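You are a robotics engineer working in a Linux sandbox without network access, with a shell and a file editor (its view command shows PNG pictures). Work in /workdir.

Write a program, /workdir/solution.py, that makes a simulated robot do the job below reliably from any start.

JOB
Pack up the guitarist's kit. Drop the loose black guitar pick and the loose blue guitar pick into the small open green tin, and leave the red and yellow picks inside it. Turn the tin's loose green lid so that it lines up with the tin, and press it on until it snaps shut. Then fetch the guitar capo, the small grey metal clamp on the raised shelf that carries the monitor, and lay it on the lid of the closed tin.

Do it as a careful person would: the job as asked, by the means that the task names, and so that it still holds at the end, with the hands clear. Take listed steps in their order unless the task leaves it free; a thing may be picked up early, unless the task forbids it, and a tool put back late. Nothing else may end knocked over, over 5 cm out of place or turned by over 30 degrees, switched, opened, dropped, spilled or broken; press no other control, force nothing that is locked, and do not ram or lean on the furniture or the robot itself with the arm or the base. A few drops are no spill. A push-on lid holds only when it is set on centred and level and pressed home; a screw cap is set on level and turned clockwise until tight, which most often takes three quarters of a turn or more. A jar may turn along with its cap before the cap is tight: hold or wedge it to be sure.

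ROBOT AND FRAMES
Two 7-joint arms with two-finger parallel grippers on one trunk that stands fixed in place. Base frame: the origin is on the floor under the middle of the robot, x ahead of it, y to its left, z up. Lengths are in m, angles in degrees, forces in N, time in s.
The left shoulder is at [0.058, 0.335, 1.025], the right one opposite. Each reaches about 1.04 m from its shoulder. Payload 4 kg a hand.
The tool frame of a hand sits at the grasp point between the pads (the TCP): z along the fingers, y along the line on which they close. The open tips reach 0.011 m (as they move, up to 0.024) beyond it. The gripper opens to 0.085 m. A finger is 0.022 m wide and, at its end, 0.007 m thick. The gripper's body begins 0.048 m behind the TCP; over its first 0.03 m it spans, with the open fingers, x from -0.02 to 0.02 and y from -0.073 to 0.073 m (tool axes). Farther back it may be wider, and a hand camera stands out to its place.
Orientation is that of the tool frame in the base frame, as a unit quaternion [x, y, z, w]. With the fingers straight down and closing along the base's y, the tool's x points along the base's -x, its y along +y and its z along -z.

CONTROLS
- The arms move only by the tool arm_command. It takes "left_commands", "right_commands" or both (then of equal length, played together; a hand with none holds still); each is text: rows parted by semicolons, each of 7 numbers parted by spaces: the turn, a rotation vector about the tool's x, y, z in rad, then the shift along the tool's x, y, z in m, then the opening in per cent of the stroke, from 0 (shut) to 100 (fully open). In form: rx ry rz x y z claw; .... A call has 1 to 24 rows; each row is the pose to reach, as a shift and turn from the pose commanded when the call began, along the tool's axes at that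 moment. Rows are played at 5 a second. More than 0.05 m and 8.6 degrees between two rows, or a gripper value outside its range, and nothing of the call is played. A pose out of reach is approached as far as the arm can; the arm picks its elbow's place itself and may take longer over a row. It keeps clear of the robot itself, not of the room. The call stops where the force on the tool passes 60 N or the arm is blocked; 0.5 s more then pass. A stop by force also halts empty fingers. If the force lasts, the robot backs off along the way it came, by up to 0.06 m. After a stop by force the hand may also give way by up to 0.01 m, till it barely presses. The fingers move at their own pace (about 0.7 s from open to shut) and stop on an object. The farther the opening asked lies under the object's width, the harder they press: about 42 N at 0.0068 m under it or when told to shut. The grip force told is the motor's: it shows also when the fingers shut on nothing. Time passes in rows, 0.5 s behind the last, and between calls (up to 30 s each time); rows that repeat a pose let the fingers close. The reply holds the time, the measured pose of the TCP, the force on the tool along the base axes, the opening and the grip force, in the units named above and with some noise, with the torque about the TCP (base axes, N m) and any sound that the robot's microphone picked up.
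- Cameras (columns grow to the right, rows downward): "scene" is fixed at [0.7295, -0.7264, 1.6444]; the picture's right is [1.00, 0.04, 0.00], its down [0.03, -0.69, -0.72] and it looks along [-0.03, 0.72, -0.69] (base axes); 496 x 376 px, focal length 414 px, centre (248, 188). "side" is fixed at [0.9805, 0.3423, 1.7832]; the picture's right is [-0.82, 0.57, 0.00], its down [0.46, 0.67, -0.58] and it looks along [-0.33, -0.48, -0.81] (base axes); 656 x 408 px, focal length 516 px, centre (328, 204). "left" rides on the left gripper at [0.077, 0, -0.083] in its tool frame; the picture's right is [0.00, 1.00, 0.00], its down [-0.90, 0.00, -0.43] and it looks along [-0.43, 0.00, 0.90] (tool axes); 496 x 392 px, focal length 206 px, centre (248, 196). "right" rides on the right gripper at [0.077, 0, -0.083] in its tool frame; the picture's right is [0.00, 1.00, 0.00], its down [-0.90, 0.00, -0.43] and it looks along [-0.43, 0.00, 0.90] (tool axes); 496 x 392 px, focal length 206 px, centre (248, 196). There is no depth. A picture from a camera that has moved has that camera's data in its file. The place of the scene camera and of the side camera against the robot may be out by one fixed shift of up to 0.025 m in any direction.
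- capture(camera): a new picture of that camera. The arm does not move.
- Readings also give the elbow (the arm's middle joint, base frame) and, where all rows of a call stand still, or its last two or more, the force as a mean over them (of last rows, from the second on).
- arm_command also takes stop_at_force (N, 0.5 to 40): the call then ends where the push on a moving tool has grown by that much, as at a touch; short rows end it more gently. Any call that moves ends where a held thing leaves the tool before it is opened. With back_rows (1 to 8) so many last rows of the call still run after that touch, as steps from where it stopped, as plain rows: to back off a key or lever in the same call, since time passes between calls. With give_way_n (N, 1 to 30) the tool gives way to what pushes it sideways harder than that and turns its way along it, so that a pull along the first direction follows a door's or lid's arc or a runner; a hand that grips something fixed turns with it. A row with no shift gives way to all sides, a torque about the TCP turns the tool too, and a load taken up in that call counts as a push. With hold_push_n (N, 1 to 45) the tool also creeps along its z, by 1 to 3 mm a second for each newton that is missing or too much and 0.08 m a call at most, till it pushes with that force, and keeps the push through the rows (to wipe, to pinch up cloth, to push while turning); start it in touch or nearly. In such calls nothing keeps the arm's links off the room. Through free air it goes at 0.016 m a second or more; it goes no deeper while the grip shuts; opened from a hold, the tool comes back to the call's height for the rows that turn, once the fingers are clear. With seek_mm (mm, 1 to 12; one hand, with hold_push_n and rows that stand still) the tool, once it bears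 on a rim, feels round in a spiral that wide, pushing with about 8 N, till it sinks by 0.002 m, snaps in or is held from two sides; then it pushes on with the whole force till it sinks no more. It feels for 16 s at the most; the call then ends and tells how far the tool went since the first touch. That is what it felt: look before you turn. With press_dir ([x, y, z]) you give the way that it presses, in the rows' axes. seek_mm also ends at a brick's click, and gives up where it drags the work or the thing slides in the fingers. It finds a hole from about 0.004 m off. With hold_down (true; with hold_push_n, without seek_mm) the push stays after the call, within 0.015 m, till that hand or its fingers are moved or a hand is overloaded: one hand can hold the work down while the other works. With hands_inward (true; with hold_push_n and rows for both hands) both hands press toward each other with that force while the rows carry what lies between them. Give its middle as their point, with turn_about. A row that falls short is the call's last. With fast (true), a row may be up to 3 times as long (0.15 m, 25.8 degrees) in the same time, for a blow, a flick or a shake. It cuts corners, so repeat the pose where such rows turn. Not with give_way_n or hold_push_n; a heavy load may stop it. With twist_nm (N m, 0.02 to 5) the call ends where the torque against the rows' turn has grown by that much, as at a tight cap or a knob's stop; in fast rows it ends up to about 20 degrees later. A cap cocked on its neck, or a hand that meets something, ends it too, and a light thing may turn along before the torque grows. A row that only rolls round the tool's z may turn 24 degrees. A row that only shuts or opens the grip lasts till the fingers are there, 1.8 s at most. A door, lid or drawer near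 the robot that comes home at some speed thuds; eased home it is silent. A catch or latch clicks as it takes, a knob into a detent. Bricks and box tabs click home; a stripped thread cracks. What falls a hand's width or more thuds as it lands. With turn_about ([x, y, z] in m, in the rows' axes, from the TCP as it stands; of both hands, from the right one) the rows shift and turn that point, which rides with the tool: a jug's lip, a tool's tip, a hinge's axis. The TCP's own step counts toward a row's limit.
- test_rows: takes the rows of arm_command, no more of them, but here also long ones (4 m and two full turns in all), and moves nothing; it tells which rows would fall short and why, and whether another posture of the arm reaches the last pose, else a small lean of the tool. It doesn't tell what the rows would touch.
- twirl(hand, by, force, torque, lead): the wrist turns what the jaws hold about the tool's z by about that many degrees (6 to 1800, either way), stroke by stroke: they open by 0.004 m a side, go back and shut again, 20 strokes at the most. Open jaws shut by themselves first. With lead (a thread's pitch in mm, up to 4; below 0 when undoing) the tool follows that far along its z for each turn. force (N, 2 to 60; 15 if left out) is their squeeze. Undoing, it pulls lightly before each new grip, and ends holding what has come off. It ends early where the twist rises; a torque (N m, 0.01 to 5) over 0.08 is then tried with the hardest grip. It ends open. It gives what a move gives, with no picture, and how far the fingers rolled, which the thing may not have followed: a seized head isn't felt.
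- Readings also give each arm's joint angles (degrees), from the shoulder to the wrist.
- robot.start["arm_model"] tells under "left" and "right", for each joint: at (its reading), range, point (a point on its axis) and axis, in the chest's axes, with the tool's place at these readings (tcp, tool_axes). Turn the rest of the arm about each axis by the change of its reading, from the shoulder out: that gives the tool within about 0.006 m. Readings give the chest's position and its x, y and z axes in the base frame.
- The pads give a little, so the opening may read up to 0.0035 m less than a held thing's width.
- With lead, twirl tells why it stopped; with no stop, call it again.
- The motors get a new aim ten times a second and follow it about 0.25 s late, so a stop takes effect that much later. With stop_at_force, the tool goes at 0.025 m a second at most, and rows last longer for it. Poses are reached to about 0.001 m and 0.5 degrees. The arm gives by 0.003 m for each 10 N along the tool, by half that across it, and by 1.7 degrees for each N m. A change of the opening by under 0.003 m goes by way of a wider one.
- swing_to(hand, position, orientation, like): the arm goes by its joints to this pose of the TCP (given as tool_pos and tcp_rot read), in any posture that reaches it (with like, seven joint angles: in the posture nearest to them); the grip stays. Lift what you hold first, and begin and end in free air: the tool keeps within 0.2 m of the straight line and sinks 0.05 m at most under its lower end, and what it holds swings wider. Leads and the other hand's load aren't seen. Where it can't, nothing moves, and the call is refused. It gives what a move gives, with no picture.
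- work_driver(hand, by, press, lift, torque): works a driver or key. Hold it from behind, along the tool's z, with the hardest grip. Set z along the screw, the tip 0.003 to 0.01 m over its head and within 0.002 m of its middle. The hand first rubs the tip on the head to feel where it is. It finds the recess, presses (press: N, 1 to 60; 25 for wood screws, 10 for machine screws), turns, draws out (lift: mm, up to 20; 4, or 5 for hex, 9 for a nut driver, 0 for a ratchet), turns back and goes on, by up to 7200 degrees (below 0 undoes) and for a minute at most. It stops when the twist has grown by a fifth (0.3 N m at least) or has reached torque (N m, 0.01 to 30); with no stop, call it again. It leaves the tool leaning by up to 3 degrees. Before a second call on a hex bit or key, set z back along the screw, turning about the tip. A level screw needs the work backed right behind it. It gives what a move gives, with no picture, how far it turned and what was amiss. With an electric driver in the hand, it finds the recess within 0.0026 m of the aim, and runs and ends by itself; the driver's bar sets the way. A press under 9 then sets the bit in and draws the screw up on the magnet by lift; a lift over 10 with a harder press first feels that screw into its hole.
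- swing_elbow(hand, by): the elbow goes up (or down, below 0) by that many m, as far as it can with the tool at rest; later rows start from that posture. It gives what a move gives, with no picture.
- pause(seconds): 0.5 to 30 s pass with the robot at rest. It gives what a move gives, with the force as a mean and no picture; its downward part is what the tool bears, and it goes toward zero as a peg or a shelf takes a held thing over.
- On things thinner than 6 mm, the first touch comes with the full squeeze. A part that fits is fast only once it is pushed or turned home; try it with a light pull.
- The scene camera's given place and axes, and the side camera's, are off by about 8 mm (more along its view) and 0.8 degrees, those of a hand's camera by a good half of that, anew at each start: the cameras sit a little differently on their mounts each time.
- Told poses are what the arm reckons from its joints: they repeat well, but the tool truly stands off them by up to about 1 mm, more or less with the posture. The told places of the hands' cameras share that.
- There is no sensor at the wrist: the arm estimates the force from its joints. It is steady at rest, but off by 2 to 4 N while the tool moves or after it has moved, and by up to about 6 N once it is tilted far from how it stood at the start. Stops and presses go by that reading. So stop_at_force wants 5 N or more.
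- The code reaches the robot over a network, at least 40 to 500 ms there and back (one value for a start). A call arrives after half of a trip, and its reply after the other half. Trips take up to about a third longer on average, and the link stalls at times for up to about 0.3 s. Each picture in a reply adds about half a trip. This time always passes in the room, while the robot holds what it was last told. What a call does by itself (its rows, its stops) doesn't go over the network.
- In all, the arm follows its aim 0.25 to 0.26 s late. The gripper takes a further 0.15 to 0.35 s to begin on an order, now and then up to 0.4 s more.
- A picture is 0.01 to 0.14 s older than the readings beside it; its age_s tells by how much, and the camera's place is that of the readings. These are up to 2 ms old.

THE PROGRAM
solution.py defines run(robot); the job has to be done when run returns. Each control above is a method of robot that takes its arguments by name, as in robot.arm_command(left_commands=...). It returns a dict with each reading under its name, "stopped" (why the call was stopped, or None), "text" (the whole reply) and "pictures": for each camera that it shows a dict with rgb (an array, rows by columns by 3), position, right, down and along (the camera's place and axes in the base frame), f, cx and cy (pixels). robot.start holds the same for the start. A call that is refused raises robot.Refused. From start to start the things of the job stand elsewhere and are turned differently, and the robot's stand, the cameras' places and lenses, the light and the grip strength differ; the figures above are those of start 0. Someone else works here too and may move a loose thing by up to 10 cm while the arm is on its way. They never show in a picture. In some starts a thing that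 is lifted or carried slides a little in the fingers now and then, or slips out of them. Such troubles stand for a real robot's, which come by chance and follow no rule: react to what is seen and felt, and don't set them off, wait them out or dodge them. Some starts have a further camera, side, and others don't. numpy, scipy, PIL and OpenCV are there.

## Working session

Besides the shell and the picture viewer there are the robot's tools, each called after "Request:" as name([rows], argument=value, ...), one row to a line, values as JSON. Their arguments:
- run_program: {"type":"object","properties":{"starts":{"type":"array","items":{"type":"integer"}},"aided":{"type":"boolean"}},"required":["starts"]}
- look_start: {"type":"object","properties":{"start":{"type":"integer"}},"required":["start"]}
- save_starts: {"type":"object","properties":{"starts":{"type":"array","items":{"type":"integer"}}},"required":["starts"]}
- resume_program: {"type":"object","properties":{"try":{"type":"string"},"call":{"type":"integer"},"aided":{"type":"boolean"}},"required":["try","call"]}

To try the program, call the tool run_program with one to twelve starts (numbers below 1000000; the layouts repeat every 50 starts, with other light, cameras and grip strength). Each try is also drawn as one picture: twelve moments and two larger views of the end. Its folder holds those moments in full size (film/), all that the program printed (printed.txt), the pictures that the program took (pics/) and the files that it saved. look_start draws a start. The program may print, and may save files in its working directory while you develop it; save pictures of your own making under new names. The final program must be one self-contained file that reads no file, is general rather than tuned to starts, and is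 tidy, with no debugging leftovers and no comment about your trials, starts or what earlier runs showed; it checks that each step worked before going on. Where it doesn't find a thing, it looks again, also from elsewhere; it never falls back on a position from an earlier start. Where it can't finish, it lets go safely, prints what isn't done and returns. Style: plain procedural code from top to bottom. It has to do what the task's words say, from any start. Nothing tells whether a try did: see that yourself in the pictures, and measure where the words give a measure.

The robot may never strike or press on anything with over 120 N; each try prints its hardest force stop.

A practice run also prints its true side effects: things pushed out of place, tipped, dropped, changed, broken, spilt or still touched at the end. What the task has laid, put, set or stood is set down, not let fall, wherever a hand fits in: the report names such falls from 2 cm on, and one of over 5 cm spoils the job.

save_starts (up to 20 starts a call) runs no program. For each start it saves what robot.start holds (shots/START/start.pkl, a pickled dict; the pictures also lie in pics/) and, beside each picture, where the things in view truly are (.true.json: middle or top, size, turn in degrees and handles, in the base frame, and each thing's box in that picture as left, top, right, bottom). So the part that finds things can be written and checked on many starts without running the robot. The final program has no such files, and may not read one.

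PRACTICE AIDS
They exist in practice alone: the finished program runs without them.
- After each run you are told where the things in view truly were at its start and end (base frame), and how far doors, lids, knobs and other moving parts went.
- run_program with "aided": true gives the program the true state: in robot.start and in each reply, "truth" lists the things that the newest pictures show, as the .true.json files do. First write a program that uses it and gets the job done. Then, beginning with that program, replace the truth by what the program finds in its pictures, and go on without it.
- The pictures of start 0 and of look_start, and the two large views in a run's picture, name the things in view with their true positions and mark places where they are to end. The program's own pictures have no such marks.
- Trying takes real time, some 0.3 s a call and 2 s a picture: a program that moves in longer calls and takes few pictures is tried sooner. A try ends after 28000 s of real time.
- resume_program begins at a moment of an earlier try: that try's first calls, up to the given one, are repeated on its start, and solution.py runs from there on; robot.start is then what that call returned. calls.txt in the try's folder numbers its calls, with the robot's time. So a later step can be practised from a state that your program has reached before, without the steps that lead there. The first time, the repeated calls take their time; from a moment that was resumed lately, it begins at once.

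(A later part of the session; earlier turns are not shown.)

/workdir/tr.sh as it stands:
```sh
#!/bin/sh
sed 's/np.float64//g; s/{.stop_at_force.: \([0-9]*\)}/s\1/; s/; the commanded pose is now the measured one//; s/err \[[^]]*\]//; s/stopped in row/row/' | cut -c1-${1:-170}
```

```bash
cd /workdir; cat job.py
```

```text
# ---------------------------------------------------------------- looking

def snapshot(hand):
    reply = state['robot'].capture(camera=hand)
    state['truth'] = reply.get('truth')#DEBUG
    picture = reply['pictures'][hand]
    picture['position'] = picture['position'] - state[hand]['too_high'] * UP
    log_view(hand, picture, reply)#DEBUG
    return make_view(picture, tool_pose(hand), float(read(hand, 'finger_gap')))


def look(hand):
    return corrected(snapshot(hand), state[hand]['mount'], state[hand]['cast'])


def possible(name, place):
    """Whether a thing can lie here: a loose pick on the bare desk, the lid on the tin only after it was handled."""
    if name in state['loose']:
        in_tin = 'tin' in state['places'] and outside(place, state['places']['tin'], TIN) < 0
        return not (in_tin or on_keys(place, 0))
    return name != 'lid' or state['lid_handled'] or not on_tin(place)


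def note(views):
    """Records where these views show the boxes and the loose picks; returns the names seen."""
    found = []
    for view in views:
        sightings = find_boxes(view)
        if state['loose']:
            sightings += find_picks(view, DESK + PICK_HEIGHT, WORK_AREA, 0.7)
        found += [(min(quality, 1.5) - apart(place, view['tool'][0]), name, place)
                  for quality, name, place in sightings]
    seen = {}
    for name in ('tin', state['cover'], *state['loose']):
        place = best([sighting for sighting in found if possible(*sighting[1:])], name)
        if place is not None:
            seen[name] = state['places'][name] = place
    report(seen)#DEBUG
    return list(seen)


def survey():
    """Looks over the desk with both hands, which also shows how each camera sits on its hand and how it tints."""
    views = []
    for hand in SHOULDER:
        own = []
        for x, y, az, lean in LOOKOUTS[:6]:
            if hand_for(y) == hand:
                travel(hand, np.array([x, y, LOOKOUT_HEIGHT]), az, lean, FULL_GAP)
                own.append(snapshot(hand))
        mount = fit_mount(own)
        cast = fit_cast([corrected(view, mount, 0) for view in own])
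        state[hand].update(mount=mount, cast=cast)
        say('MOUNT', hand, mount, cast)#DEBUG
        views += [corrected(view, mount, cast) for view in own]
    state['keyboard'] = find_keyboard(views)
    note(views)
    say('KEYBOARD', state['keyboard'])#DEBUG


def hand_for(y):
    return 'left' if y > 0.1 else 'right'


def lookouts(near):
    """Views of the desk from one lookout after another, the nearest first."""
    for x, y, az, lean in sorted(LOOKOUTS, key=lambda spot: apart((spot[0] + 0.1, spot[1]), near)):
        travel(hand_for(y), np.array([x, y, LOOKOUT_HEIGHT]), az, lean, FULL_GAP)
        yield look(hand_for(y))


def search(name):
    """Looks for a thing that isn't where it was thought to be; tells whether it was found."""
    say('SEARCH', name)#DEBUG
    near = state['places'].pop(name, (0.7, 0.1))
    return any(name in note([view]) for view in lookouts(near))


def known(name):
    return name in state['places'] or search(name)


def moved(place, before, period):
    return (apart(place, before) > 0.008 or abs(place[2] - before[2]) > 0.01
            or abs(wrap(place[3] - before[3], period)) > 10)


def refit(view, name):
    """Measures a thing anew at its known place, even if dim or half hidden; tells whether it is there."""
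    known_place = state['places'][name]
    if name in state['loose']:
        found = find_picks(view, known_place[2], around(known_place, 0.03), 0.3)
        found = [pick for pick in found if pick[1] == name and not moved(pick[2], known_place, 360)]
    else:
        found = fit_box(view, name, known_place, (0.01, 0.01, 0, 6), (0.002, 0.002, 1, 2), 0.35)
    state['places'].update({name: place for _, _, place in found})
    report({name: place for _, _, place in found})#DEBUG
    return bool(found)


# ---------------------------------------------------------------- making room

def let_go(hand):
    move(hand, gap=min(FULL_GAP, read(hand, 'finger_gap') + 0.016), hold=2)
    lift_clear(hand, DESK + 0.07)


def free_spot(hand):
    """The nearest point at the hand's height that lies over a free part of the desk, with a free way to it."""
    arm, options = state[hand], []
    boxes = [place for name, place in state['places'].items() if name not in state['loose']]
    for spot in filter(free_desk, desk_grid(arm['pos'][2])):
        if all(apart(spot, box) > 0.125 for box in boxes) and reachable(hand, spot, arm['az'], arm['lean']):
            way = np.linspace(arm['pos'], spot, 8)
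            blocked = sum(crowding(pos, arm['az'], arm['lean'], arm['gap'], None) for pos in way)
            options.append((apart(spot, arm['pos']) + blocked / 200, spot))
    return min(options, key=lambda option: option[0])[1] if options else arm['pos']


def set_aside(hand, holds):
    """Lays what the hand still holds on the nearest free part of the desk, and lifts the hand away."""
    if holds(hand):
        carry(hand, free_spot(hand), None, None, holds)
    if holds(hand):
        feel_down(hand, at_height(state[hand]['pos'], DESK))
    let_go(hand)


def touch_top(hand, place):
    """Sets the shut fingertips on a thing."""
    az, lean = state[hand]['az'], state[hand]['lean']
    pos = place[:3] - toe(az, lean, 0)
    move(hand, gap=0, hold=2)
    move(hand, aim(hand, pos) + 0.012 * UP, az, lean, stop_at_force=8)
    feel_down(hand, at_height(state[hand]['pos'], pos[2] - 0.006))


def slide_free(name):
    """Draws a thing that the jaws can't get round over to a free spot with the fingertips; tells whether they could."""
    place, options = state['places'].pop(name), []
    for hand, az, lean in itertools.product(SHOULDER, range(-90, 91, 10), (25, 35, 45, 55)):
        point = place[:3] - 0.003 * unit(az)
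        pos = point - toe(az, lean, 0)
        if in_reach(hand, pos + 0.035 * UP, az, lean) and clearance(pos, az, lean, 0, furniture()) > -0.002:
            cost = crowding(pos, az, lean, 0, name) + lean / 60 + abs(wrap(az - bearing(hand, pos))) / 120
            options.append((cost, hand, az, lean, point))
    if options:
        _, hand, az, lean, point = min(options)
        say('SLIDE', name, hand, az, lean)#DEBUG
        travel(hand, point - toe(az, lean, 0) + 0.035 * UP, az, lean, 0)
        touch_top(hand, point)
        rise(hand, -0.002)
        move(hand, free_spot(hand), step=0.006, stop_at_force=15)
        rise(hand, 0.05)
        state['places'][name] = state[hand]['pos']
    return bool(options) and search(name)


# ---------------------------------------------------------------- picks

def pinch_pose(pick, way, flip, lean):
    """TCP and heading that put the fingertips' low corners on the desk at both ends of a pinch."""
    turn, width, forward, left, _ = PINCHES[way]
    az = pick[3] + turn + flip
    middle = pick[:3] + forward * unit(pick[3]) + left * unit(pick[3] + 90) - PICK_HEIGHT * UP
    return middle - PICK_HEIGHT / np.tan(np.radians(2 * lean)) * unit(az) - toe(az, lean, width + 0.007), az


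def plan_pinch(name, misses):
    """The hand, way, side and lean that reach the pick with most room, or None; ways that missed cost more."""
    pick, options = state['places'][name], []
    for hand, way, flip, lean in itertools.product(SHOULDER, range(len(PINCHES)), (-90, 90), (17, 23, 29, 35, 42, 49)):
        pos, az = pinch_pose(pick, way, flip, lean)
        tight = crowding(pos, az, lean, PINCHES[way][1] + 0.007, name)
        if reachable(hand, pos, az, lean, 0.03) and tight < 5:
            cost = (tight + 1.1 * (way > 0) + abs(lean - PINCHES[way][4]) / 50 + abs(wrap(az - bearing(hand, pos))) / 120
                    + 0.2 * state[hand]['parked'] + 0.25 * misses.count((hand, way, flip)))
            options.append((cost, hand, way, flip, lean))
    return min(options)[1:] if options else None


def holds_pick(hand):
    return read(hand, 'finger_force') > 0.45


def topple(hand, pos):
    """Lays a pick flat that may have landed on its edge, where it hardly shows from above."""
    move(hand, pos + 0.012 * UP, gap=0.036, stop_at_force=8)
    for gap in (0.012, 0.036):
        move(hand, gap=gap, hold=2)


def pinch(name, plan, misses):
    """One go at lifting a pick by its rim; tells whether the hand holds it."""
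    hand, way, flip, lean = plan
    expected, width = state['places'][name], PINCHES[way][1]
    pos, az = pinch_pose(expected, way, flip, lean)
    travel(hand, pos + 0.03 * UP, az, lean, 0.05)
    view = look(hand)
    if name not in note([view]) and not refit(view, name):
        if misses:
            topple(hand, pos)
        misses.append((hand, way, flip))
        search(name)
        return False
    if moved(state['places'][name], expected, 360):
        return False
    pos, az = pinch_pose(state['places'][name], way, flip, lean)
    # After misses the aim varies, in case the camera is off.
    pos = aim(hand, pos) + (0, 0, -0.001, 0.001, -0.002)[len(misses) % 5] * unit(az)
    move(hand, pos + 0.015 * UP, az, gap=width + 0.007, stop_at_force=8)
    if touch_desk(hand, pos):
        # A light squeeze holds the thin rim; a hard one rides over it.
        rise(hand, -0.0015, gap=width - (0.0015, 0.0019, 0.0012)[len(misses) % 3], hold=2)
        rise(hand, 0.01, step=0.004)
        say('PINCH', name, plan, holds_pick(hand))#DEBUG
        if holds_pick(hand):
            return True
    misses.append((hand, way, flip))
    move(hand, gap=width + 0.007, hold=1)
    return False


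def over_tin(hand, z):
    """A pose with the fingertips over the middle of the tin, as near to the present lean as reach allows."""
    tin = state['places']['tin']
    for aside, lean in itertools.product((0, 25, -25, 50), np.arange(state[hand]['lean'], 62, 3)):
        az = bearing(hand, tin) + aside
        pos = at_height(tin, z) - toe(az, lean, 0.024)
        if reachable(hand, pos, az, lean, 0.02):
            break
    return pos, az, lean


def bring_to_tin(hand):
    """Carries the held pick low to the tin and down into it; tells whether it got there."""
    rise(hand, 0.022, step=0.01)
    for _ in range(4):
        expected = state['places']['tin']
        avoid = state['keyboard'] + [(place, LID) for name, place in state['places'].items() if name == 'lid']
        if not carry_over_desk(hand, *over_tin(hand, DESK + 0.032), holds_pick, avoid):
            break
        view = look(hand)
        if 'tin' not in note([view]) and not refit(view, 'tin'):
            arm = state[hand]
            carry(hand, *stand_off(hand, arm['pos'], arm['az'], arm['lean'], 0.07), None, holds_pick)
            if 'tin' not in note([look(hand)]):
                del state['places']['tin']
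                break
        if apart(state['places']['tin'], expected) < 0.012:
            pos, az, lean = over_tin(hand, TIN_FLOOR + 0.007)
            above = at_height(pos, state[hand]['pos'][2])
            return carry(hand, above, az, lean, holds_pick) and feel_down(hand, pos) < 0.008
    set_aside(hand, holds_pick)
    return False


def seen_in_tin(view, name):
    found = find_picks(view, TIN_FLOOR + 0.003, around(state['places']['tin'], 0.045), 0.38)
    say('INTIN', [(round(float(q), 2), n) for q, n, _ in found])#DEBUG
    return any(colour == name and outside(place, state['places']['tin'], TIN) < -0.01 for _, colour, place in found)


def stow_pick(name):
    """Puts one loose pick into the tin; tells whether it is in there."""
    misses, let_go_inside = [], False
    for _ in range(30):
        if not (known('tin') and known(name)):
            return let_go_inside
        plan = plan_pinch(name, misses)
        if plan is None and not slide_free(name):
            return False
        if plan is None or not pinch(name, plan, misses):
            continue
        hand = plan[0]
        let_go_inside = bring_to_tin(hand)
        say('CARRIED', name, let_go_inside)#DEBUG
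        move(hand, gap=state[hand]['gap'] + 0.008, hold=2)
        lift_clear(hand, DESK + 0.075)
        move(hand, gap=0.07, hold=1)
        for view in itertools.chain([look(hand)], lookouts(tcp(hand))):
            on_desk = name in note([view])
            if (let_go_inside or not on_desk) and 'tin' in state['places'] and seen_in_tin(view, name):
                return True
            if on_desk:
                break
        else:
            return let_go_inside
    return False


# ---------------------------------------------------------------- lid

def lid_pose(place, toward, lean):
    """TCP and heading for jaws that span the width of a lid lying at this place."""
    az = facing(place, toward)
    back = min(0.008, 0.003 / np.tan(np.radians(lean)) - 0.003 * np.tan(np.radians(lean)))
    return place[:3] - (LID[2] - 0.001) * UP - back * unit(az) - toe(az, lean, LID[1]), az


def seat(tin):
    """The lid's place on a closed tin."""
    return np.array([tin[0], tin[1], CLOSED_TOP, tin[3]])


def plan_lid(tin):
    """The hand, the headings at the lid and at a tin standing here, and the lean with which both are reached."""
    lid, options = state['places']['lid'], []
    for hand, lean, flip, tin_flip in itertools.product(SHOULDER, range(12, 53, 5), (0, 180), (0, 180)):
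        pos, az = lid_pose(lid, lid[3] + flip, lean)
        end, end_az = lid_pose(seat(tin), tin[3] + tin_flip, lean)
        if reachable(hand, pos, az, lean, 0.035) and reachable(hand, end + [0.007, 0, 0], end_az, lean, 0.02):
            cost = (crowding(pos, az, lean, 0.078, 'lid') + lean / 30
                    + max(0, 0.02 - clearance(end, end_az, lean, 0.078, furniture())) * 200
                    + (abs(wrap(az - bearing(hand, pos))) + abs(wrap(end_az - bearing(hand, end)))) / 200)
            options.append((cost, hand, az, end_az, lean))
    return min(options)[1:] if options else None


def inspect(hand, name, pos, az, lean):
    """Looks at a box from a pose close to it, or else from farther off; tells whether it is where it was expected."""
    expected = state['places'][name]
    travel(hand, pos, az, lean, FULL_GAP)
    view = look(hand)
    if name in note([view]) or refit(view, name):
        return not moved(state['places'][name], expected, 180)
    if not search(name) or moved(state['places'][name], expected, 180):
        return False
    travel(hand, pos, az, lean, FULL_GAP)
    return True


def wall_pose(tin, side, flip, lean):
    """TCP and heading for jaws astride the end wall that lies on this side of the tin."""
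    side = facing(tin, side)
    return tin[:3] + (TIN[0] / 2 - 0.001) * unit(side) - 0.009 * UP - toe(side + flip, lean, 0), side + flip


def turned(tin, turn):
    return tin + [-abs(turn) * PULL, 0, 0, turn]


def plan_turning():
    """The least turn that brings the tin's long axis within reach, and the grip on an end wall for it."""
    tin, options = state['places']['tin'], []
    for turn in (sign * size for size in range(7, 23, 3) for sign in (1, -1)):
        if abs(state['turned'] + turn) > 23 or not plan_lid(turned(tin, turn - np.copysign(4, turn))):
< truncated lines 350-430 >
...one:
        return None
    hide(view, to_pixels(view, rectangle(LID), lid[None]))
    if fit_box(view, 'tin', tin, (0.003, 0.003, 0, 2), (0.0015, 0.0015, 1, 1), 0.35):
        return lid
    seen = 'tin' in note([view]) or refit(view, 'tin')
    return lid if seen and not moved(state['places']['tin'], tin, 180) else None


def seat_lid(hand, lid, tin):
    """Puts the held lid on: tipped, it hooks a corner over the tin's, draws the tin into line and comes level."""
    arm = state[hand]
    az = facing(tin, arm['az'])
    lining_up = Rotation.from_rotvec(np.radians(wrap(tin[3] - lid[3], 180)) * UP)
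    grip, axes = lining_up.apply(arm['pos'] - lid[:3]), lining_up.as_matrix() @ arm['axes']
    ahead, across = unit(az), unit(az + np.copysign(90, wrap(bearing(hand, tin) - az)))
    corner = -LID[0] / 2 * ahead - LID[1] / 2 * across - LID[2] * UP
    slope = np.cross(ahead / LID[0] + across / LID[1], UP) * 0.008
    poses = []
    for shift, up, tipped in HOOKING:
        tip = Rotation.from_rotvec(tipped * slope)
        point = at_height(tin[:3] + corner, tin[2]) + (shift * (ahead + across) + up * UP) / 1000
        poses.append((point + tip.apply(grip - corner), tip.as_matrix() @ axes))
    if not carry(hand, poses[0][0], az, arm['lean'], holds_lid, 0.02):
        return False
    play(hand, poses, stop_at_force=9)
    feel_down(hand, at_height(arm['pos'], CLOSED_TOP - 0.002 + grip[2]))
    state['places']['tin'] = tin + [*(HOOKING[-1][0] - 1) * (ahead + across) / 1000, 0]
    return holds_lid(hand)


def press_lid(hand):
    """Presses the seated lid home."""
    touch_top(hand, seat(state['places']['tin']))
    for push in (25, 38):
        if not state['snapped']:
            move(hand, hold=7, hold_push_n=push, press_dir=(state[hand]['axes'].T @ -UP).tolist())
    # A push leaves the commanded pose deeper than the measured one, by an amount that only shows in free air.
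    rise(hand, 0.05, hold=2)
    adopt(hand, *tool_pose(hand))


def put_lid_on(hand, lid_az, tin_az, lean):
    """One go at closing the tin. A lid on the tin or hard by it is only brought to a free part of the desk."""
    flat = lies_flat(state['places']['lid'])
    pos, az = lid_pose(seat(state['places']['tin']), tin_az, lean)
    # Measured from the pose in which the lid will go on, the camera's errors cancel.
    if flat and not inspect(hand, 'tin', pos + 0.018 * UP, az, lean):
        return
    pos, az = lid_pose(state['places']['lid'], lid_az, lean)
    if not inspect(hand, 'lid', pos + 0.035 * UP, az, lean):
        return
    lid, tin = state['places']['lid'], state['places']['tin']
    state['lid_handled'] = True
    if lies_flat(lid) and clearance(*lid_pose(lid, lid_az, lean), lean, 0.078, [(tin, TIN)]) < 0.001:
        slide_free('lid')
        return
    lid = bring_lid(hand, tin, tin_az, lean) if take_lid(hand, lid_az, lean) and flat else None
    if lid is not None and seat_lid(hand, lid, tin):
        move(hand, gap=0.078, hold=2)
        rise(hand, 0.03)
        if not state['snapped']:
            press_lid(hand)
        say('SNAP', state['snapped'])#DEBUG
    else:
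        set_aside(hand, holds_lid)
    if not state['snapped']:
        state['places']['lid'] = state[hand]['pos']
        search('lid')


def close_tin():
    """Puts the lid on the tin and presses it home; tells whether it snapped and is seen shut."""
    state['snapped'] = False
    for _ in range(16):
        if not (known('lid') and known('tin')):
            return False
        plan = plan_lid(state['places']['tin'])
        say('LID', plan)#DEBUG
        if plan is None:
            turning = plan_turning()
            say('NUDGE', turning)#DEBUG
            if turning is not None:
                turn_tin(*turning)
            elif free_desk(state['places']['lid']) or not slide_free('lid'):
                return False
            continue
        put_lid_on(*plan)
        if state['snapped']:
            hand, _, az, lean = plan
            state.update(cover='closed tin', places={'closed tin': seat(state['places']['tin'])})
            pos, az = lid_pose(state['places']['closed tin'], az, lean)
            inspect(hand, 'closed tin', pos + 0.03 * UP, az, lean)
            return 'closed tin' in state['places']
    return False


# ---------------------------------------------------------------- capo

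def capo_pose(capo, flip, lean):
    """TCP and heading for jaws that span the length of the capo's bar or, a quarter turn on, the capo's width."""
    az = capo[3] + flip
    middle, span = (-CAPO_MIDDLE, BAR[0]) if flip % 180 == 0 else (-0.0025, CAPO_WIDTH)
    pos = capo[:3] - (BAR[2] - 0.002) * UP + middle * unit(capo[3]) - toe(az, lean, span)
    while min(clearance(pos, az, lean, gap, state['keyboard']) for gap in (span, FULL_GAP)) < 0.002:
        pos = pos + 0.001 * UP
    return pos, az


def holds_capo(hand):
    return read(hand, 'finger_force') > 3 and read(hand, 'finger_gap') > 0.035


def capo_on(lid, heading):
    return np.array([lid[0], lid[1], CLOSED_TOP + BAR[2], heading])


def plan_laying(hand, flip, lean):
    """Cost and heading at which this grip lays the capo on the lid, lengthwise if reach allows; or None."""
    lid, options = state['places']['closed tin'], []
    for heading in range(-180, 180, 10):
        pos, az = capo_pose(capo_on(lid, heading), flip, lean)
        if reachable(hand, pos, az, lean, 0.035):
            cost = abs(wrap(heading + 90 - lid[3], 180)) / 100 + (wrap(az - bearing(hand, pos)) / 50) ** 2
            options.append((cost + max(0, 0.02 - clearance(pos, az, lean, FULL_GAP, furniture())) * 200, heading))
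    return min(options) if options else None


def turns_over(flip, lean):
    return flip % 180 == 90 and lean == TURNING_OVER[0]


def plan_capo(capo, misses):
    """The hand, side and lean with which the capo can be lifted and laid on the lid; grips that missed cost more."""
    options = []
    leans = (55, 62) if capo[2] > SHELF else (20, 30, 40, 50, 58)
    for hand, flip, lean in itertools.product(SHOULDER, (0, 90, 180, 270), leans):
        pos, az = capo_pose(capo, flip, lean)
        laying = reachable(hand, pos + 0.01 * UP, az, lean, 0.02) and plan_laying(hand, flip, lean)
        if laying:
            cost = (crowding(pos, az, lean, FULL_GAP, None) + abs(wrap(az - bearing(hand, pos))) / 120 + laying[0] / 3
                    + (lean > 55) + 1.5 * misses.count(flip) + 4 * (not capo[4] and not turns_over(flip, lean)))
            options.append((cost, hand, flip, lean))
    return min(options)[1:] if options else None


def capo_on_shelf(view):
    return best(find_capo(view, SHELF + BAR[2], SHELF_AREA), 'capo')


def capo_below(view, area):
    """The place of a capo that lies on the closed tin or, within an area, on the desk or the keyboard; or None."""
    found = find_capo(view, CLOSED_TOP + BAR[2], around(state['places']['closed tin'], 0.04))
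    found += find_capo(view, DESK + BAR[2], area)
    found += [sighting for sighting in find_capo(view, KEYS + BAR[2], area) if on_keys(sighting[2], 0.01)]
    return best([sighting for sighting in found
                 if sum(apart(sighting[2], place) < 0.015 for place in state['no_capo']) < 2], 'capo')


def capo_near(view, expected):
    """The capo's place in a close view, or None. Where it is expected a dim sighting will do, except on the keys."""
    capo = capo_on_shelf(view) if expected[2] > SHELF else capo_below(view, around(expected, 0.12))
    if capo is not None or on_keys(expected, 0.01):
        return capo
    dim = find_capo(view, expected[2], around(expected, 0.07), 1.25)
    return best([sighting for sighting in dim if apart(sighting[2], expected) < 0.012], 'capo')


def search_capo(near):
    """Looks for the capo round a point: on the shelf if the point is that high, then on the desk."""
    say('SEARCH capo', near)#DEBUG
    if near[2] > SHELF:
        for x, y in SHELF_LOOKOUTS:
            travel('right', np.array([x, y, SHELF + 0.085]), 0, 55, FULL_GAP)
            capo = capo_on_shelf(look('right'))
            if capo is not None:
                return capo
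    for view in lookouts(near):
        capo = capo_below(view, WHOLE_DESK)
        if capo is not None:
            return capo
    return None


def take_capo(capo, plan, misses):
    """Grips the capo and lifts it. Returns the place at which it was last seen, or None, and whether it is held."""
    hand, flip, lean = plan
    pos, az = capo_pose(capo, flip, lean)
    travel(hand, pos + 0.03 * UP - 0.015 * unit(az), az, lean, FULL_GAP)
    seen = capo_near(look(hand), capo)
    report({'capo': seen})#DEBUG
    if seen is None:
        state['no_capo'].append(capo)
    elif moved(seen, capo, 360):
        return seen, False
    else:
        pos, az = capo_pose(seen, flip, lean)
        pos = aim(hand, pos)
        move(hand, pos + 0.022 * UP, az, stop_at_force=8)
        if feel_down(hand, pos) < 0.006:
            move(hand, gap=0.055 if flip % 180 == 0 else 0.03, hold=2)
            if carry(hand, state[hand]['pos'] + 0.012 * UP, az, lean, holds_capo, 0.005):
                return seen, True
        move(hand, gap=FULL_GAP, hold=2)
        rise(hand, 0.025)
    misses.append(flip)
    return seen, False


def look_past_capo(hand, flip):
    """A view with the held capo left out."""
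    view, heading = look(hand), state[hand]['az'] - flip
    held = [*(tcp(hand) - capo_pose(np.array([0, 0, 0, heading]), flip, state[hand]['lean'])[0]), heading]
    hide(view, to_pixels(view, 1.1 * capo_outline(True), [held]))
    return view


def bring_capo(hand, flip, lean):
    """Carries the held capo to the closed tin and lowers it onto the lid; tells whether it rests there."""
    arm = state[hand]
    level = capo_pose(capo_on((0, 0), 0), flip, lean)[0][2] + 0.028
    if arm['pos'][2] > SHELF and not carry(hand, np.array([0.84, *arm['pos'][1:]]), 0, lean, holds_capo):
        return False
    if not carry(hand, at_height(arm['pos'], level), None, lean, holds_capo):
        return False
    for _ in range(4):
        expected, laying = state['places']['closed tin'], plan_laying(hand, flip, lean)
        if laying is None:
            return False
        pos, az = capo_pose(capo_on(expected, laying[1]), flip, lean)
        for distance in (0.11, 0.17):
            spot, heading = stand_off(hand, at_height(pos, level), az, lean, distance)
            if not carry_over_desk(hand, spot, heading, lean, holds_capo, state['keyboard']):
                return False
            view = look_past_capo(hand, flip)
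            if 'closed tin' in note([view]) or refit(view, 'closed tin'):
                break
        else:
            return False
        if apart(state['places']['closed tin'], expected) < 0.012:
            pos = pos + at_height(state['places']['closed tin'] - expected, 0)
            if not carry(hand, at_height(pos, level), az, lean, holds_capo):
                return False
            # A drooping capo touches early and is levelled by the next push.
            for _ in range(3):
                if feel_down(hand, pos - 0.006 * UP) < 0.01:
                    break
            return holds_capo(hand)
    return False


def turn_over(hand, flip, lean):
    """Takes the overturned capo to where there is room and, if the grip allows, tips it right side up."""
    arm, options = state[hand], []
    for spot, az in itertools.product(desk_grid(DESK + 0.085), range(-120, 121, 30)):
        room = spot[0] > 0.59 and not on_keys(spot, 0.09) and apart(spot, state['places']['closed tin']) > 0.15
        if room and all(reachable(hand, spot, az, each) for each in (lean, *TURNING_OVER)):
            cost = sum(crowding(spot - 0.04 * UP, az, each, FULL_GAP, None) for each in TURNING_OVER)
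            options.append((cost + apart(spot, arm['pos']) + abs(abs(az - bearing(hand, spot)) - 80) / 100, spot, az))
    if options:
        _, spot, az = min(options, key=lambda option: option[0])
        say('TURN OVER', spot, az)#DEBUG
        last_lean = TURNING_OVER[1] if turns_over(flip, lean) else lean
        way = (at_height(arm['pos'], spot[2]), None, lean), (spot, az, lean), (spot, az, last_lean)
        if all(carry(hand, *pose, holds_capo) for pose in way):
            feel_down(hand, at_height(spot, DESK + 0.01))
            move(hand, gap=FULL_GAP, hold=2)


def lay_capo():
    """Fetches the capo and lays it on the lid; tells whether it is seen lying there."""
    capo, misses = search_capo(np.array([0.9, -0.3, SHELF + BAR[2]])), []
    for _ in range(16):
        plan = None if capo is None else plan_capo(capo, misses)
        say('CAPO', capo, plan)#DEBUG
        if plan is None:
            return False
        hand = plan[0]
        capo, held = take_capo(capo, plan, misses)
        laid = held and capo[4] and bring_capo(*plan)
        if held: say('LAID', laid)#DEBUG
        if laid:
            let_go(hand)
            capo = capo_near(look(hand), capo_on(state['places']['closed tin'], 0))
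        elif held:
            if not capo[4]:
                turn_over(*plan)
            tin_missed = capo[4] and holds_capo(hand)
            set_aside(hand, holds_capo)
            capo = search_capo(tcp(hand))
            if tin_missed and not search('closed tin'):
                return False
        if capo is None:
            capo = search_capo(tcp(hand))
        report({'capo': capo})#DEBUG
        lid = state['places']['closed tin']
        if laid and capo is not None and capo[4] and capo[2] > CLOSED_TOP and apart(capo, lid) < 0.016:
            return True
    return False


# ---------------------------------------------------------------- the job

def pack(todo):
    """Takes the steps in their order, and strikes each off the list once it is seen to be done."""
    survey()
    for name in ('black', 'blue'):
        if stow_pick(name):
            state['loose'].remove(name)
            state['places'].pop(name, None)
            todo.remove(f'{name} pick into the tin')
    if not state['loose'] and close_tin():
        todo.remove('lid pressed on')
        if lay_capo():
            todo.remove('capo on the lid')


def run(robot):
    state.update(robot=robot, reply=robot.start, places={}, keyboard=[], loose=['black', 'blue'],
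                 cover='lid', lid_handled=False, snapped=False, turned=0, no_capo=[])
    for hand in SHOULDER:
        state[hand] = {'gap': FULL_GAP, 'parked': False, 'too_high': 0.0}
        adopt(hand, *tool_pose(hand))
    todo = ['black pick into the tin', 'blue pick into the tin', 'lid pressed on', 'capo on the lid']
    try:
        pack(todo)
    except robot.Refused as refusal:
        print('The robot refused a call:', refusal)
        for hand in filter(holds_pick, SHOULDER):
            set_aside(hand, holds_pick)
    finally: dump()#DEBUG
    for hand in SHOULDER:
        park(hand)
    print('Not done: ' + ', '.join(todo) if todo else 'Done.')
```

```bash
cd /workdir; sed -n 345,435p job.py; cat e27.py
```

```text
def plan_turning():
    """The least turn that brings the tin's long axis within reach, and the grip on an end wall for it."""
    tin, options = state['places']['tin'], []
    for turn in (sign * size for size in range(7, 23, 3) for sign in (1, -1)):
        if abs(state['turned'] + turn) > 23 or not plan_lid(turned(tin, turn - np.copysign(4, turn))):
            continue
        goal = turned(tin, turn)
        in_the_way = sum(max(0, 0.003 + overlap(goal, TIN, *box))
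                         for box in state['keyboard'] + [(state['places']['lid'], LID)])
        for hand, side, flip, lean in itertools.product(SHOULDER, (tin[3], tin[3] + 180), (90, -90), range(20, 56, 5)):
            pos, az = wall_pose(tin, side, flip, lean)
            if reachable(hand, pos, az, lean, 0.04) and reachable(hand, *wall_pose(goal, side, flip, lean), lean):
                cost = abs(turn) / 10 + lean / 60 + 100 * in_the_way + crowding(pos, az, lean, 0.02, 'tin')
                options.append((cost, turn, hand, side, flip, lean))
    return min(options)[1:] if options else None


def turn_tin(turn, hand, side, flip, lean):
    """Slides the tin round on the desk by its wall."""
    pos, az = wall_pose(state['places']['tin'], side, flip, lean)
    if not inspect(hand, 'tin', pos + 0.04 * UP, az, lean):
        return
    tin = state['places']['tin']
    pos, az = wall_pose(tin, side, flip, lean)
    pos = aim(hand, pos)
    move(hand, pos + 0.03 * UP, az, gap=0.02, hold=2)
    if feel_down(hand, pos) < 0.004:
        move(hand, gap=0, hold=2)
        move(hand, *wall_pose(turned(tin, turn), side, flip, lean), step=0.003, stop_at_force=10)
        move(hand, gap=0.016, hold=2)
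    rise(hand, 0.04)
    inspect(hand, 'tin', state[hand]['pos'], state[hand]['az'], lean)
    state['turned'] += wrap(state['places'].get('tin', tin)[3] - tin[3], 180)


def holds_lid(hand):
    """Whether the jaws grip the lid; the tin is narrower."""
    return read(hand, 'finger_force') > 3 and read(hand, 'finger_gap') > 0.0635


def lies_flat(lid):
    return lid[2] < DESK + LID[2] + 0.004 and not on_tin(lid)


def lid_grip(lid, tin, az):
    """Where to grip a lid, and the roll of the jaws. A lid that leans on the tin needs them low or aslant."""
    if lies_flat(lid) or apart(lid, tin) < 0.03:
        return lid, 0
    ahead, left = min((rim(tin, TIN) - lid[:2]) @ level_axes(az).T / LID[:2], key=np.linalg.norm)
    if abs(left) > abs(ahead):
        return np.array([lid[0], lid[1], DESK + 0.021, lid[3]]), np.copysign(18, left)
    lower = min(0.008, lid[2] - DESK - LID[2])
    return lid + [*(0.015 * unit(facing(lid, heading_to(tin, lid))) - lower * UP), 0], 0


def take_lid(hand, az, lean):
    """Grips the lid across its width and lifts it; tells whether the hand holds it."""
    lid, roll = lid_grip(state['places']['lid'], state['places']['tin'], facing(state['places']['lid'], az))
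    pos, az = lid_pose(lid, az, lean)
    roll = next((share * roll for share in (1, 0.7, 0.4) if in_reach(hand, pos, az, lean, share * roll)), 0)
    level = pos[2] + CLOSED_TOP + 0.02 - lid[2]
    pos = aim(hand, lid[:3] + frame(az, lean, roll) @ frame(az, lean).T @ (pos - lid[:3]))
    move(hand, pos + 0.015 * UP, az, gap=0.078 if lies_flat(lid) else FULL_GAP, roll=roll, stop_at_force=8)
    if lies_flat(lid) and not touch_desk(hand, at_height(pos, DESK - toe(az, lean, 0.078)[2])):
        return False
    if feel_down(hand, pos, roll=roll) > 0.005:
        return False
    move(hand, gap=0.055, roll=roll, hold=2)
    return holds_lid(hand) and carry(hand, at_height(state[hand]['pos'], level), az, lean, holds_lid, 0.01)


def held_lid(hand, view):
    """The place of the lid in the fingers, or None."""
    az, lean = state[hand]['az'], state[hand]['lean']
    guess = [*(tcp(hand) - lid_pose(np.array([0, 0, 0, az]), az, lean)[0]), az]
    return best(fit_box(view, 'lid', guess, (0.014, 0.014, 0.008, 4), (0.002, 0.002, 0.002, 2), 0.5), 'lid')


def bring_lid(hand, tin, az, lean):
    """Brings the held lid to just short of the tin; returns the lid's place if the tin is still there, else None."""
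    pos, az = lid_pose(seat(tin), az, lean)
    if not carry_over_desk(hand, *stand_off(hand, pos + 0.02 * UP, az, lean, 0.1), lean, holds_lid, state['keyboard']):
        return None
    view = look(hand)
    lid = held_lid(hand, view)
    if lid is None:
        return None
    hide(view, to_pixels(view, rectangle(LID), lid[None]))
    if fit_box(view, 'tin', tin, (0.003, 0.003, 0, 2), (0.0015, 0.0015, 1, 1), 0.35):
        return lid
    seen = 'tin' in note([view]) or refit(view, 'tin')

def drag(name,target,hand,az,lean):
    for _ in range(3):
        if not known(name): return
        p=state['places'][name]
        if apart(p,target)<0.006: break
        travel(hand,p[:3]-toe(az,lean,0)+0.035*UP,az,lean,0); touch_top(hand,p); rise(hand,-0.002)
        move(hand,state[hand]['pos']+at_height(np.array(target)-p[:2],0),step=0.006,stop_at_force=15); rise(hand,0.05)
        state['places'][name]=state[hand]['pos']; search(name)
    say('PLACED',target,state['places'].get(name))
def free(name,label):
    n=0
    while n<5 and known(name) and plan_pinch(name,[]) is None:
        before=state['places'][name]; n+=1
        ok=slide_free(name); print('  slid',before[:2],'->',ok and state['places'][name][:2])
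        if not ok: break
    print(label,'slides',n,known(name) and plan_pinch(name,[]))
_pack=pack; _survey=survey
def survey():
    _survey()
    wall=furniture()[2][0][1]-0.25; rng=np.random.default_rng(int(abs(state['robot'].start['left_tool_pos'][0])*1e4))
    name=max(('black','blue'),key=lambda n:state['places'][n][1])
    drag(name,(rng.uniform(0.78,0.86),wall-0.024),'left',55,50); free(name,'wall')
    drag(name,(0.872,wall-0.028),'left',40,55); free(name,'corner')
    drag(name,(0.908,wall-0.12),'left',10,55); free(name,'rack')
    drag(name,(rng.uniform(0.79,0.85),wall-0.016),'left',60,55)
    name='black' if name=='blue' else 'blue'
    p,tin=state['places'][name],state['places']['tin']
    edge=min(rim(tin,TIN+0.028),key=lambda q:apart(q,p)); az=heading_to(p,tin); h=hand_for(p[1])
    az=bearing(h,p)+np.clip(wrap(az-bearing(h,p)),-60,60)
    if edge[0]>0.52 and apart(edge,p)<0.13: drag(name,tuple(edge),h,az,35)
```

```bash
cd /workdir; ls runs/085_start6 | head -30; ./tr.sh 170 < runs/085_start6/trace.txt | grep -n -A14 SLIDE | cut -c1-200 | head -120
```

```text
calls.txt
film
film.png
log.pkl
pics
printed.txt
solution.py
trace.txt
54:SLIDE blue left 50 55
55-  l t=86 [0.8442 0.3978 0.89  ] 50 55  F [0.2, 1.0, -0.8] g 0.0 17.6    J [33, 69, 55, 62, -1, 34, -68]
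56-  l t=87 [0.8442 0.3978 0.879 ] 50 55  F [0.8, 1.6, -2.0] g 0.0 17.2    J [33, 70, 55, 63, -1, 33, -69]
57-  l t=89 [0.8442 0.3978 0.879 ] 50 55  F [0.7, 1.2, -1.7] g 0.0 17.5    J [33, 70, 55, 63, -1, 33, -69]
58-  l t=90 [0.8446 0.397  0.856 ] 50 55  F [0.7, 1.3, -1.2] g 0.0 17.2   s8 J [33, 72, 55, 63, -2, 32, -70]
59-  l t=93 [0.8446 0.397  0.838 ] 50 55  F [0.2, 0.7, -0.8] g 0.0 13.5 TOUCH  s5 J [33, 74, 56, 63, -2, 31, -71]
60-  l t=93 [0.8445 0.3973 0.8407] 50 55  F [0.7, 0.5, 0.8] g 0.0 13.0    J [33, 74, 56, 63, -2, 31, -71]
61-  l t=98 [0.78   0.34   0.8407] 50 55  F [1.1, 0.8, 2.7] g 0.0 17.7   s15 J [45, 72, 59, 77, -2, 28, -76]
62-  l t=99 [0.78   0.34   0.8907] 50 55  F [1.0, 0.2, -0.1] g 0.0 16.7    J [45, 66, 59, 76, -1, 31, -72]
63-SEARCH blue
64-  l t=101 [0.68  0.25  0.955] -0 30  F [1.1, -0.4, 0.1] g 0.0853 0.2    J [13, 29, 5, 93, 5, 28, -13]
65-LOOK 8 left lookouts
66-   saw lid [0.6284 0.1982 0.828  0.    ] off [-1.6 -1.8] z 1.0 turn 0.0 tilt 0
67-   saw blue [   0.7939    0.3567    0.8212 -114.75  ] off [-2.1 -2.3] z 0.2 turn 0.2 tilt 0
68-  l t=105 [0.7836 0.3481 0.89  ] 40 55  F [0.1, 1.2, 0.6] g 0.0 16.5    J [44, 63, 57, 86, -2, 16, -62]
--
98:SLIDE blue left 40 55
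99-ROUTE [array([ 0.1807,  0.1458, -0.065 ])] True
100-  l t=148 [0.8607 0.3958 0.89  ] 40 55  F [1.1, 0.2, -1.8] g 0.0 18.5   s8 J [31, 66, 52, 68, -3, 21, -57]
101-  l t=149 [0.8607 0.3958 0.879 ] 40 55  F [0.0, -0.6, -1.2] g 0.0 18.9    J [31, 67, 52, 69, -3, 20, -58]
102-  l t=150 [0.8607 0.3958 0.879 ] 40 55  F [-0.4, -0.7, -1.2] g 0.0 18.5    J [31, 67, 52, 69, -3, 20, -58]
103-  l t=151 [0.861  0.3956 0.856 ] 40 55  F [1.2, 0.6, -1.2] g 0.0 18.3   s8 J [32, 70, 52, 69, -4, 19, -59]
104-  l t=153 [0.861  0.3956 0.838 ] 40 55  F [2.3, -0.5, 3.4] g 0.0 13.6   s5 J [32, 71, 52, 69, -5, 18, -60]
105-  l t=154 [0.861  0.3956 0.836 ] 40 55  F [2.3, 0.1, 5.9] g 0.0 13.2    J [32, 71, 53, 69, -5, 18, -60]
106-  l t=159 [0.78  0.34  0.836] 40 55  F [2.9, 1.0, 6.8] g 0.0 13.0   s15 J [46, 69, 57, 86, -6, 12, -64]
107-  l t=160 [0.78  0.34  0.886] 40 55  F [2.5, -0.1, -1.4] g 0.0 18.5    J [46, 63, 57, 86, -4, 16, -61]
108-SEARCH blue
109-  l t=161 [0.78 0.34 0.89] 40 55  F [2.1, 0.0, -1.2] g 0.0 19.0    J [46, 63, 58, 86, -4, 16, -61]
110-  l t=163 [0.68  0.25  0.955] -0 30  F [1.3, 0.1, -1.2] g 0.0848 0.1    J [12, 29, 3, 93, 6, 28, -14]
111-LOOK 11 left lookouts
112-   saw lid [0.6287 0.1989 0.828  0.    ] off [-1.3 -1.1] z 1.0 turn 0.0 tilt 0
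--
144:SLIDE blue left 0 55
145-  l t=203 [0.8914 0.317  0.89  ] 0 55  F [1.3, -1.2, -0.1] g 0.0 18.3    J [2, 54, 2, 77, 3, -5, -6]
146-  l t=204 [0.8914 0.317  0.879 ] 0 55  F [2.2, -0.6, -1.0] g 0.0 18.2    J [2, 55, 3, 77, 3, -6, -6]
147-  l t=205 [0.8914 0.317  0.879 ] 0 55  F [2.3, -0.7, -1.2] g 0.0 18.4    J [2, 55, 3, 77, 3, -6, -6]
148-  l t=206 [0.8921 0.3157 0.856 ] -0 55  F [1.4, -1.9, -0.9] g 0.0 18.6   s8 J [3, 57, 3, 77, 3, -9, -6]
149-  l t=209 [0.8921 0.3157 0.838 ] -0 55  F [1.6, -1.0, 1.0] g 0.0 14.1 TOUCH  s5 J [3, 58, 3, 77, 3, -10, -6]
150-  l t=210 [0.8922 0.3169 0.8409] 0 55  F [1.3, 0.1, 3.1] g 0.0 18.4    J [3, 58, 4, 77, 2, -10, -6]
151-  l t=214 [0.81   0.28   0.8409] 0 55  F [2.7, 1.7, 1.4] g 0.0 18.8   s15 J [11, 52, 9, 96, -3, -21, -6]
152-  l t=215 [0.81   0.28   0.8909] 0 55  F [0.8, 0.0, -1.5] g 0.0 19.1    J [11, 46, 9, 95, -3, -15, -5]
153-SEARCH blue
154-  l t=217 [0.68  0.25  0.955] -0 30  F [2.4, -0.5, -1.7] g 0.0853 0.1    J [18, 29, 12, 93, -3, 28, -6]
155-LOOK 14 left lookouts
156-   saw lid [ 0.6283  0.1986  0.828  -0.1562] off [-1.7 -1.4] z 1.0 turn -0.2 tilt 0
157-   saw blue [   0.9101    0.3168    0.8212 -123.125 ] off [-3.9 -2.2] z 0.2 turn -0.1 tilt 0
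158:SLIDE blue left 0 55
159-ROUTE [array([ 0.2136,  0.0668, -0.065 ])] True
160-  l t=228 [0.8936 0.3168 0.89  ] 0 55  F [1.2, -1.1, -0.5] g 0.0 18.7   s8 J [2, 54, 2, 76, -3, -5, 1]
161-  l t=229 [0.8936 0.3168 0.879 ] 0 55  F [1.4, -0.8, -0.2] g 0.0 18.5    J [2, 55, 1, 76, -3, -6, 1]
162-  l t=230 [0.8936 0.3168 0.879 ] 0 55  F [1.7, -0.8, -0.3] g 0.0 18.5    J [2, 55, 1, 76, -3, -6, 1]
163-  l t=232 [0.8946 0.3166 0.856 ] 0 55  F [2.0, -0.9, -0.6] g 0.0 18.1   s8 J [2, 57, 1, 76, -3, -8, 1]
164-  l t=234 [0.8946 0.3166 0.838 ] 0 55  F [0.6, -1.1, 3.2] g 0.0 12.9   s5 J [2, 59, 1, 76, -3, -10, 1]
165-  l t=235 [0.8946 0.3166 0.836 ] 0 55  F [0.7, -0.7, 4.1] g 0.0 13.1    J [2, 59, 1, 77, -3, -10, 1]
166-  l t=239 [0.81  0.28  0.836] -0 55  F [4.8, 1.3, 4.4] g 0.0 18.9   s15 J [8, 52, 4, 96, -7, -23, 1]
167-  l t=240 [0.81  0.28  0.886] -0 55  F [2.4, -0.8, -1.6] g 0.0 18.6    J [9, 47, 5, 96, -8, -16, 1]
168-SEARCH blue
169-  l t=241 [0.81 0.28 0.89] -0 55  F [1.5, 0.2, -0.8] g 0.0 18.8    J [9, 46, 5, 96, -8, -16, 1]
170-  l t=243 [0.68  0.25  0.955] -0 30  F [2.1, 0.2, -0.9] g 0.0853 0.0    J [21, 30, 17, 94, -8, 28, -2]
171-LOOK 15 left lookouts
172-   saw lid [ 0.6281  0.1983  0.828  -0.1562] off [-1.9 -1.7] z 1.0 turn -0.2 tilt 0
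--
174:SLIDE blue left 0 55
175-ROUTE [array([ 0.2148,  0.0662, -0.065 ])] True
176-  l t=254 [0.8948 0.3162 0.89  ] -0 55  F [0.6, 0.5, -2.6] g 0.0 19.0   s8 J [2, 54, 1, 76, -8, -5, 7]
177-  l t=256 [0.8948 0.3162 0.879 ] -0 55  F [1.2, 0.4, -1.4] g 0.0 18.4    J [1, 55, 0, 76, -8, -6, 7]
178-  l t=257 [0.8948 0.3162 0.879 ] -0 55  F [1.2, 0.3, -1.3] g 0.0 18.6    J [1, 55, 0, 76, -8, -6, 7]
179-  l t=258 [0.8956 0.3163 0.856 ] 0 55  F [2.0, -1.1, 0.3] g 0.0 18.6   s8 J [1, 58, 0, 76, -8, -9, 7]
180-  l t=260 [0.8956 0.3163 0.838 ] 0 55  F [0.6, -0.5, 4.1] g 0.0 13.3   s5 J [1, 59, -1, 76, -7, -11, 7]
181-  l t=261 [0.8956 0.3163 0.836 ] 0 55  F [-0.3, -0.5, 5.6] g 0.0 13.2    J [1, 59, -1, 76, -7, -11, 7]
182-  l t=266 [0.81  0.28  0.836] -0 55  F [5.3, 1.1, 4.8] g 0.0 18.8   s15 J [6, 52, 1, 96, -11, -24, 6]
183-  l t=267 [0.81  0.28  0.886] -0 55  F [2.7, -0.6, -1.6] g 0.0 18.5    J [7, 47, 2, 96, -12, -17, 7]
184-SEARCH blue
185-  l t=268 [0.81 0.28 0.89] -0 55  F [2.3, -1.5, -2.3] g 0.0 18.8    J [7, 46, 2, 96, -12, -17, 7]
186-  l t=269 [0.68  0.25  0.955] -0 30  F [2.8, -1.0, -0.5] g 0.0848 0.1    J [21, 30, 17, 94, -9, 28, -1]
187-LOOK 16 left lookouts
188-   saw lid [ 0.6283  0.1986  0.828  -0.4688] off [-1.7 -1.4] z 1.0 turn -0.5 tilt 0
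--
437:SLIDE black right 50 55
438-  l t=605 [0.6645 0.0242 0.9   ] -91 17  F [-0.8, -0.2, -0.9] g 0.028 0.0    J [13, 55, -17, 50, -2, 70, 69]
439-  l t=608 [0.4  0.46 1.1 ] 0 15  F [1.4, -1.2, -2.0] g 0.028 0.2    J [-18, -3, 8, 101, -7, 68, 28]
440-  r t=612 [0.6512 0.0161 0.89  ] 50 55  F [-2.2, -1.5, -1.3] g 0.0 18.5    J [-11, 55, -49, 103, -17, -14, 63]
441-  r t=613 [0.6512 0.0161 0.879 ] 50 55  F [-1.1, -1.4, -1.2] g 0.0 18.2    J [-11, 57, -50, 104, -16, -16, 63]
442-  r t=614 [0.6512 0.0161 0.879 ] 50 55  F [-1.1, -1.3, -1.6] g 0.0 18.5    J [-11, 57, -50, 104, -16, -16, 63]
443-  r t=616 [0.6508 0.0163 0.856 ] 50 55  F [-0.4, -0.6, 0.9] g 0.0 19.1   s8 J [-11, 60, -50, 104, -14, -18, 63]
444-  r t=618 [0.6508 0.0163 0.838 ] 50 55  F [-2.0, -1.3, 1.1] g 0.0 12.6 TOUCH  s5 J [-11, 62, -50, 104, -12, -20, 63]
445-  r t=619 [0.6518 0.0167 0.8413] 50 55  F [-1.3, -1.2, 4.4] g 0.0 12.9    J [-11, 63, -50, 104, -12, -20, 63]
446-  r t=622 [ 0.6    -0.02    0.8413] 50 55  F [1.2, 1.0, 3.6] g 0.0 18.7   s15 J [-17, 62, -53, 116, -8, -27, 62]
447-  r t=623 [ 0.6    -0.02    0.8913] 50 55  F [-1.3, -0.8, -1.2] g 0.0 18.9    J [-18, 53, -54, 115, -12, -20, 59]
448-SEARCH black
449-  r t=627 [ 0.47  -0.03   0.955] 0 25  F [0.9, -1.3, -1.0] g 0.0848 0.1    J [27, 24, -27, 103, -137, -47, 102]
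450-  r t=632 [ 0.4  -0.46  1.1 ] 0 15  F [-1.3, 0.0, -0.2] g 0.0848 0.2    J [72, -27, 67, 102, -153, -74, 172]
451-UNWIND right None [ -6.6  -3.4  18.9 101.6  -5.7  68.2  27. ]
```

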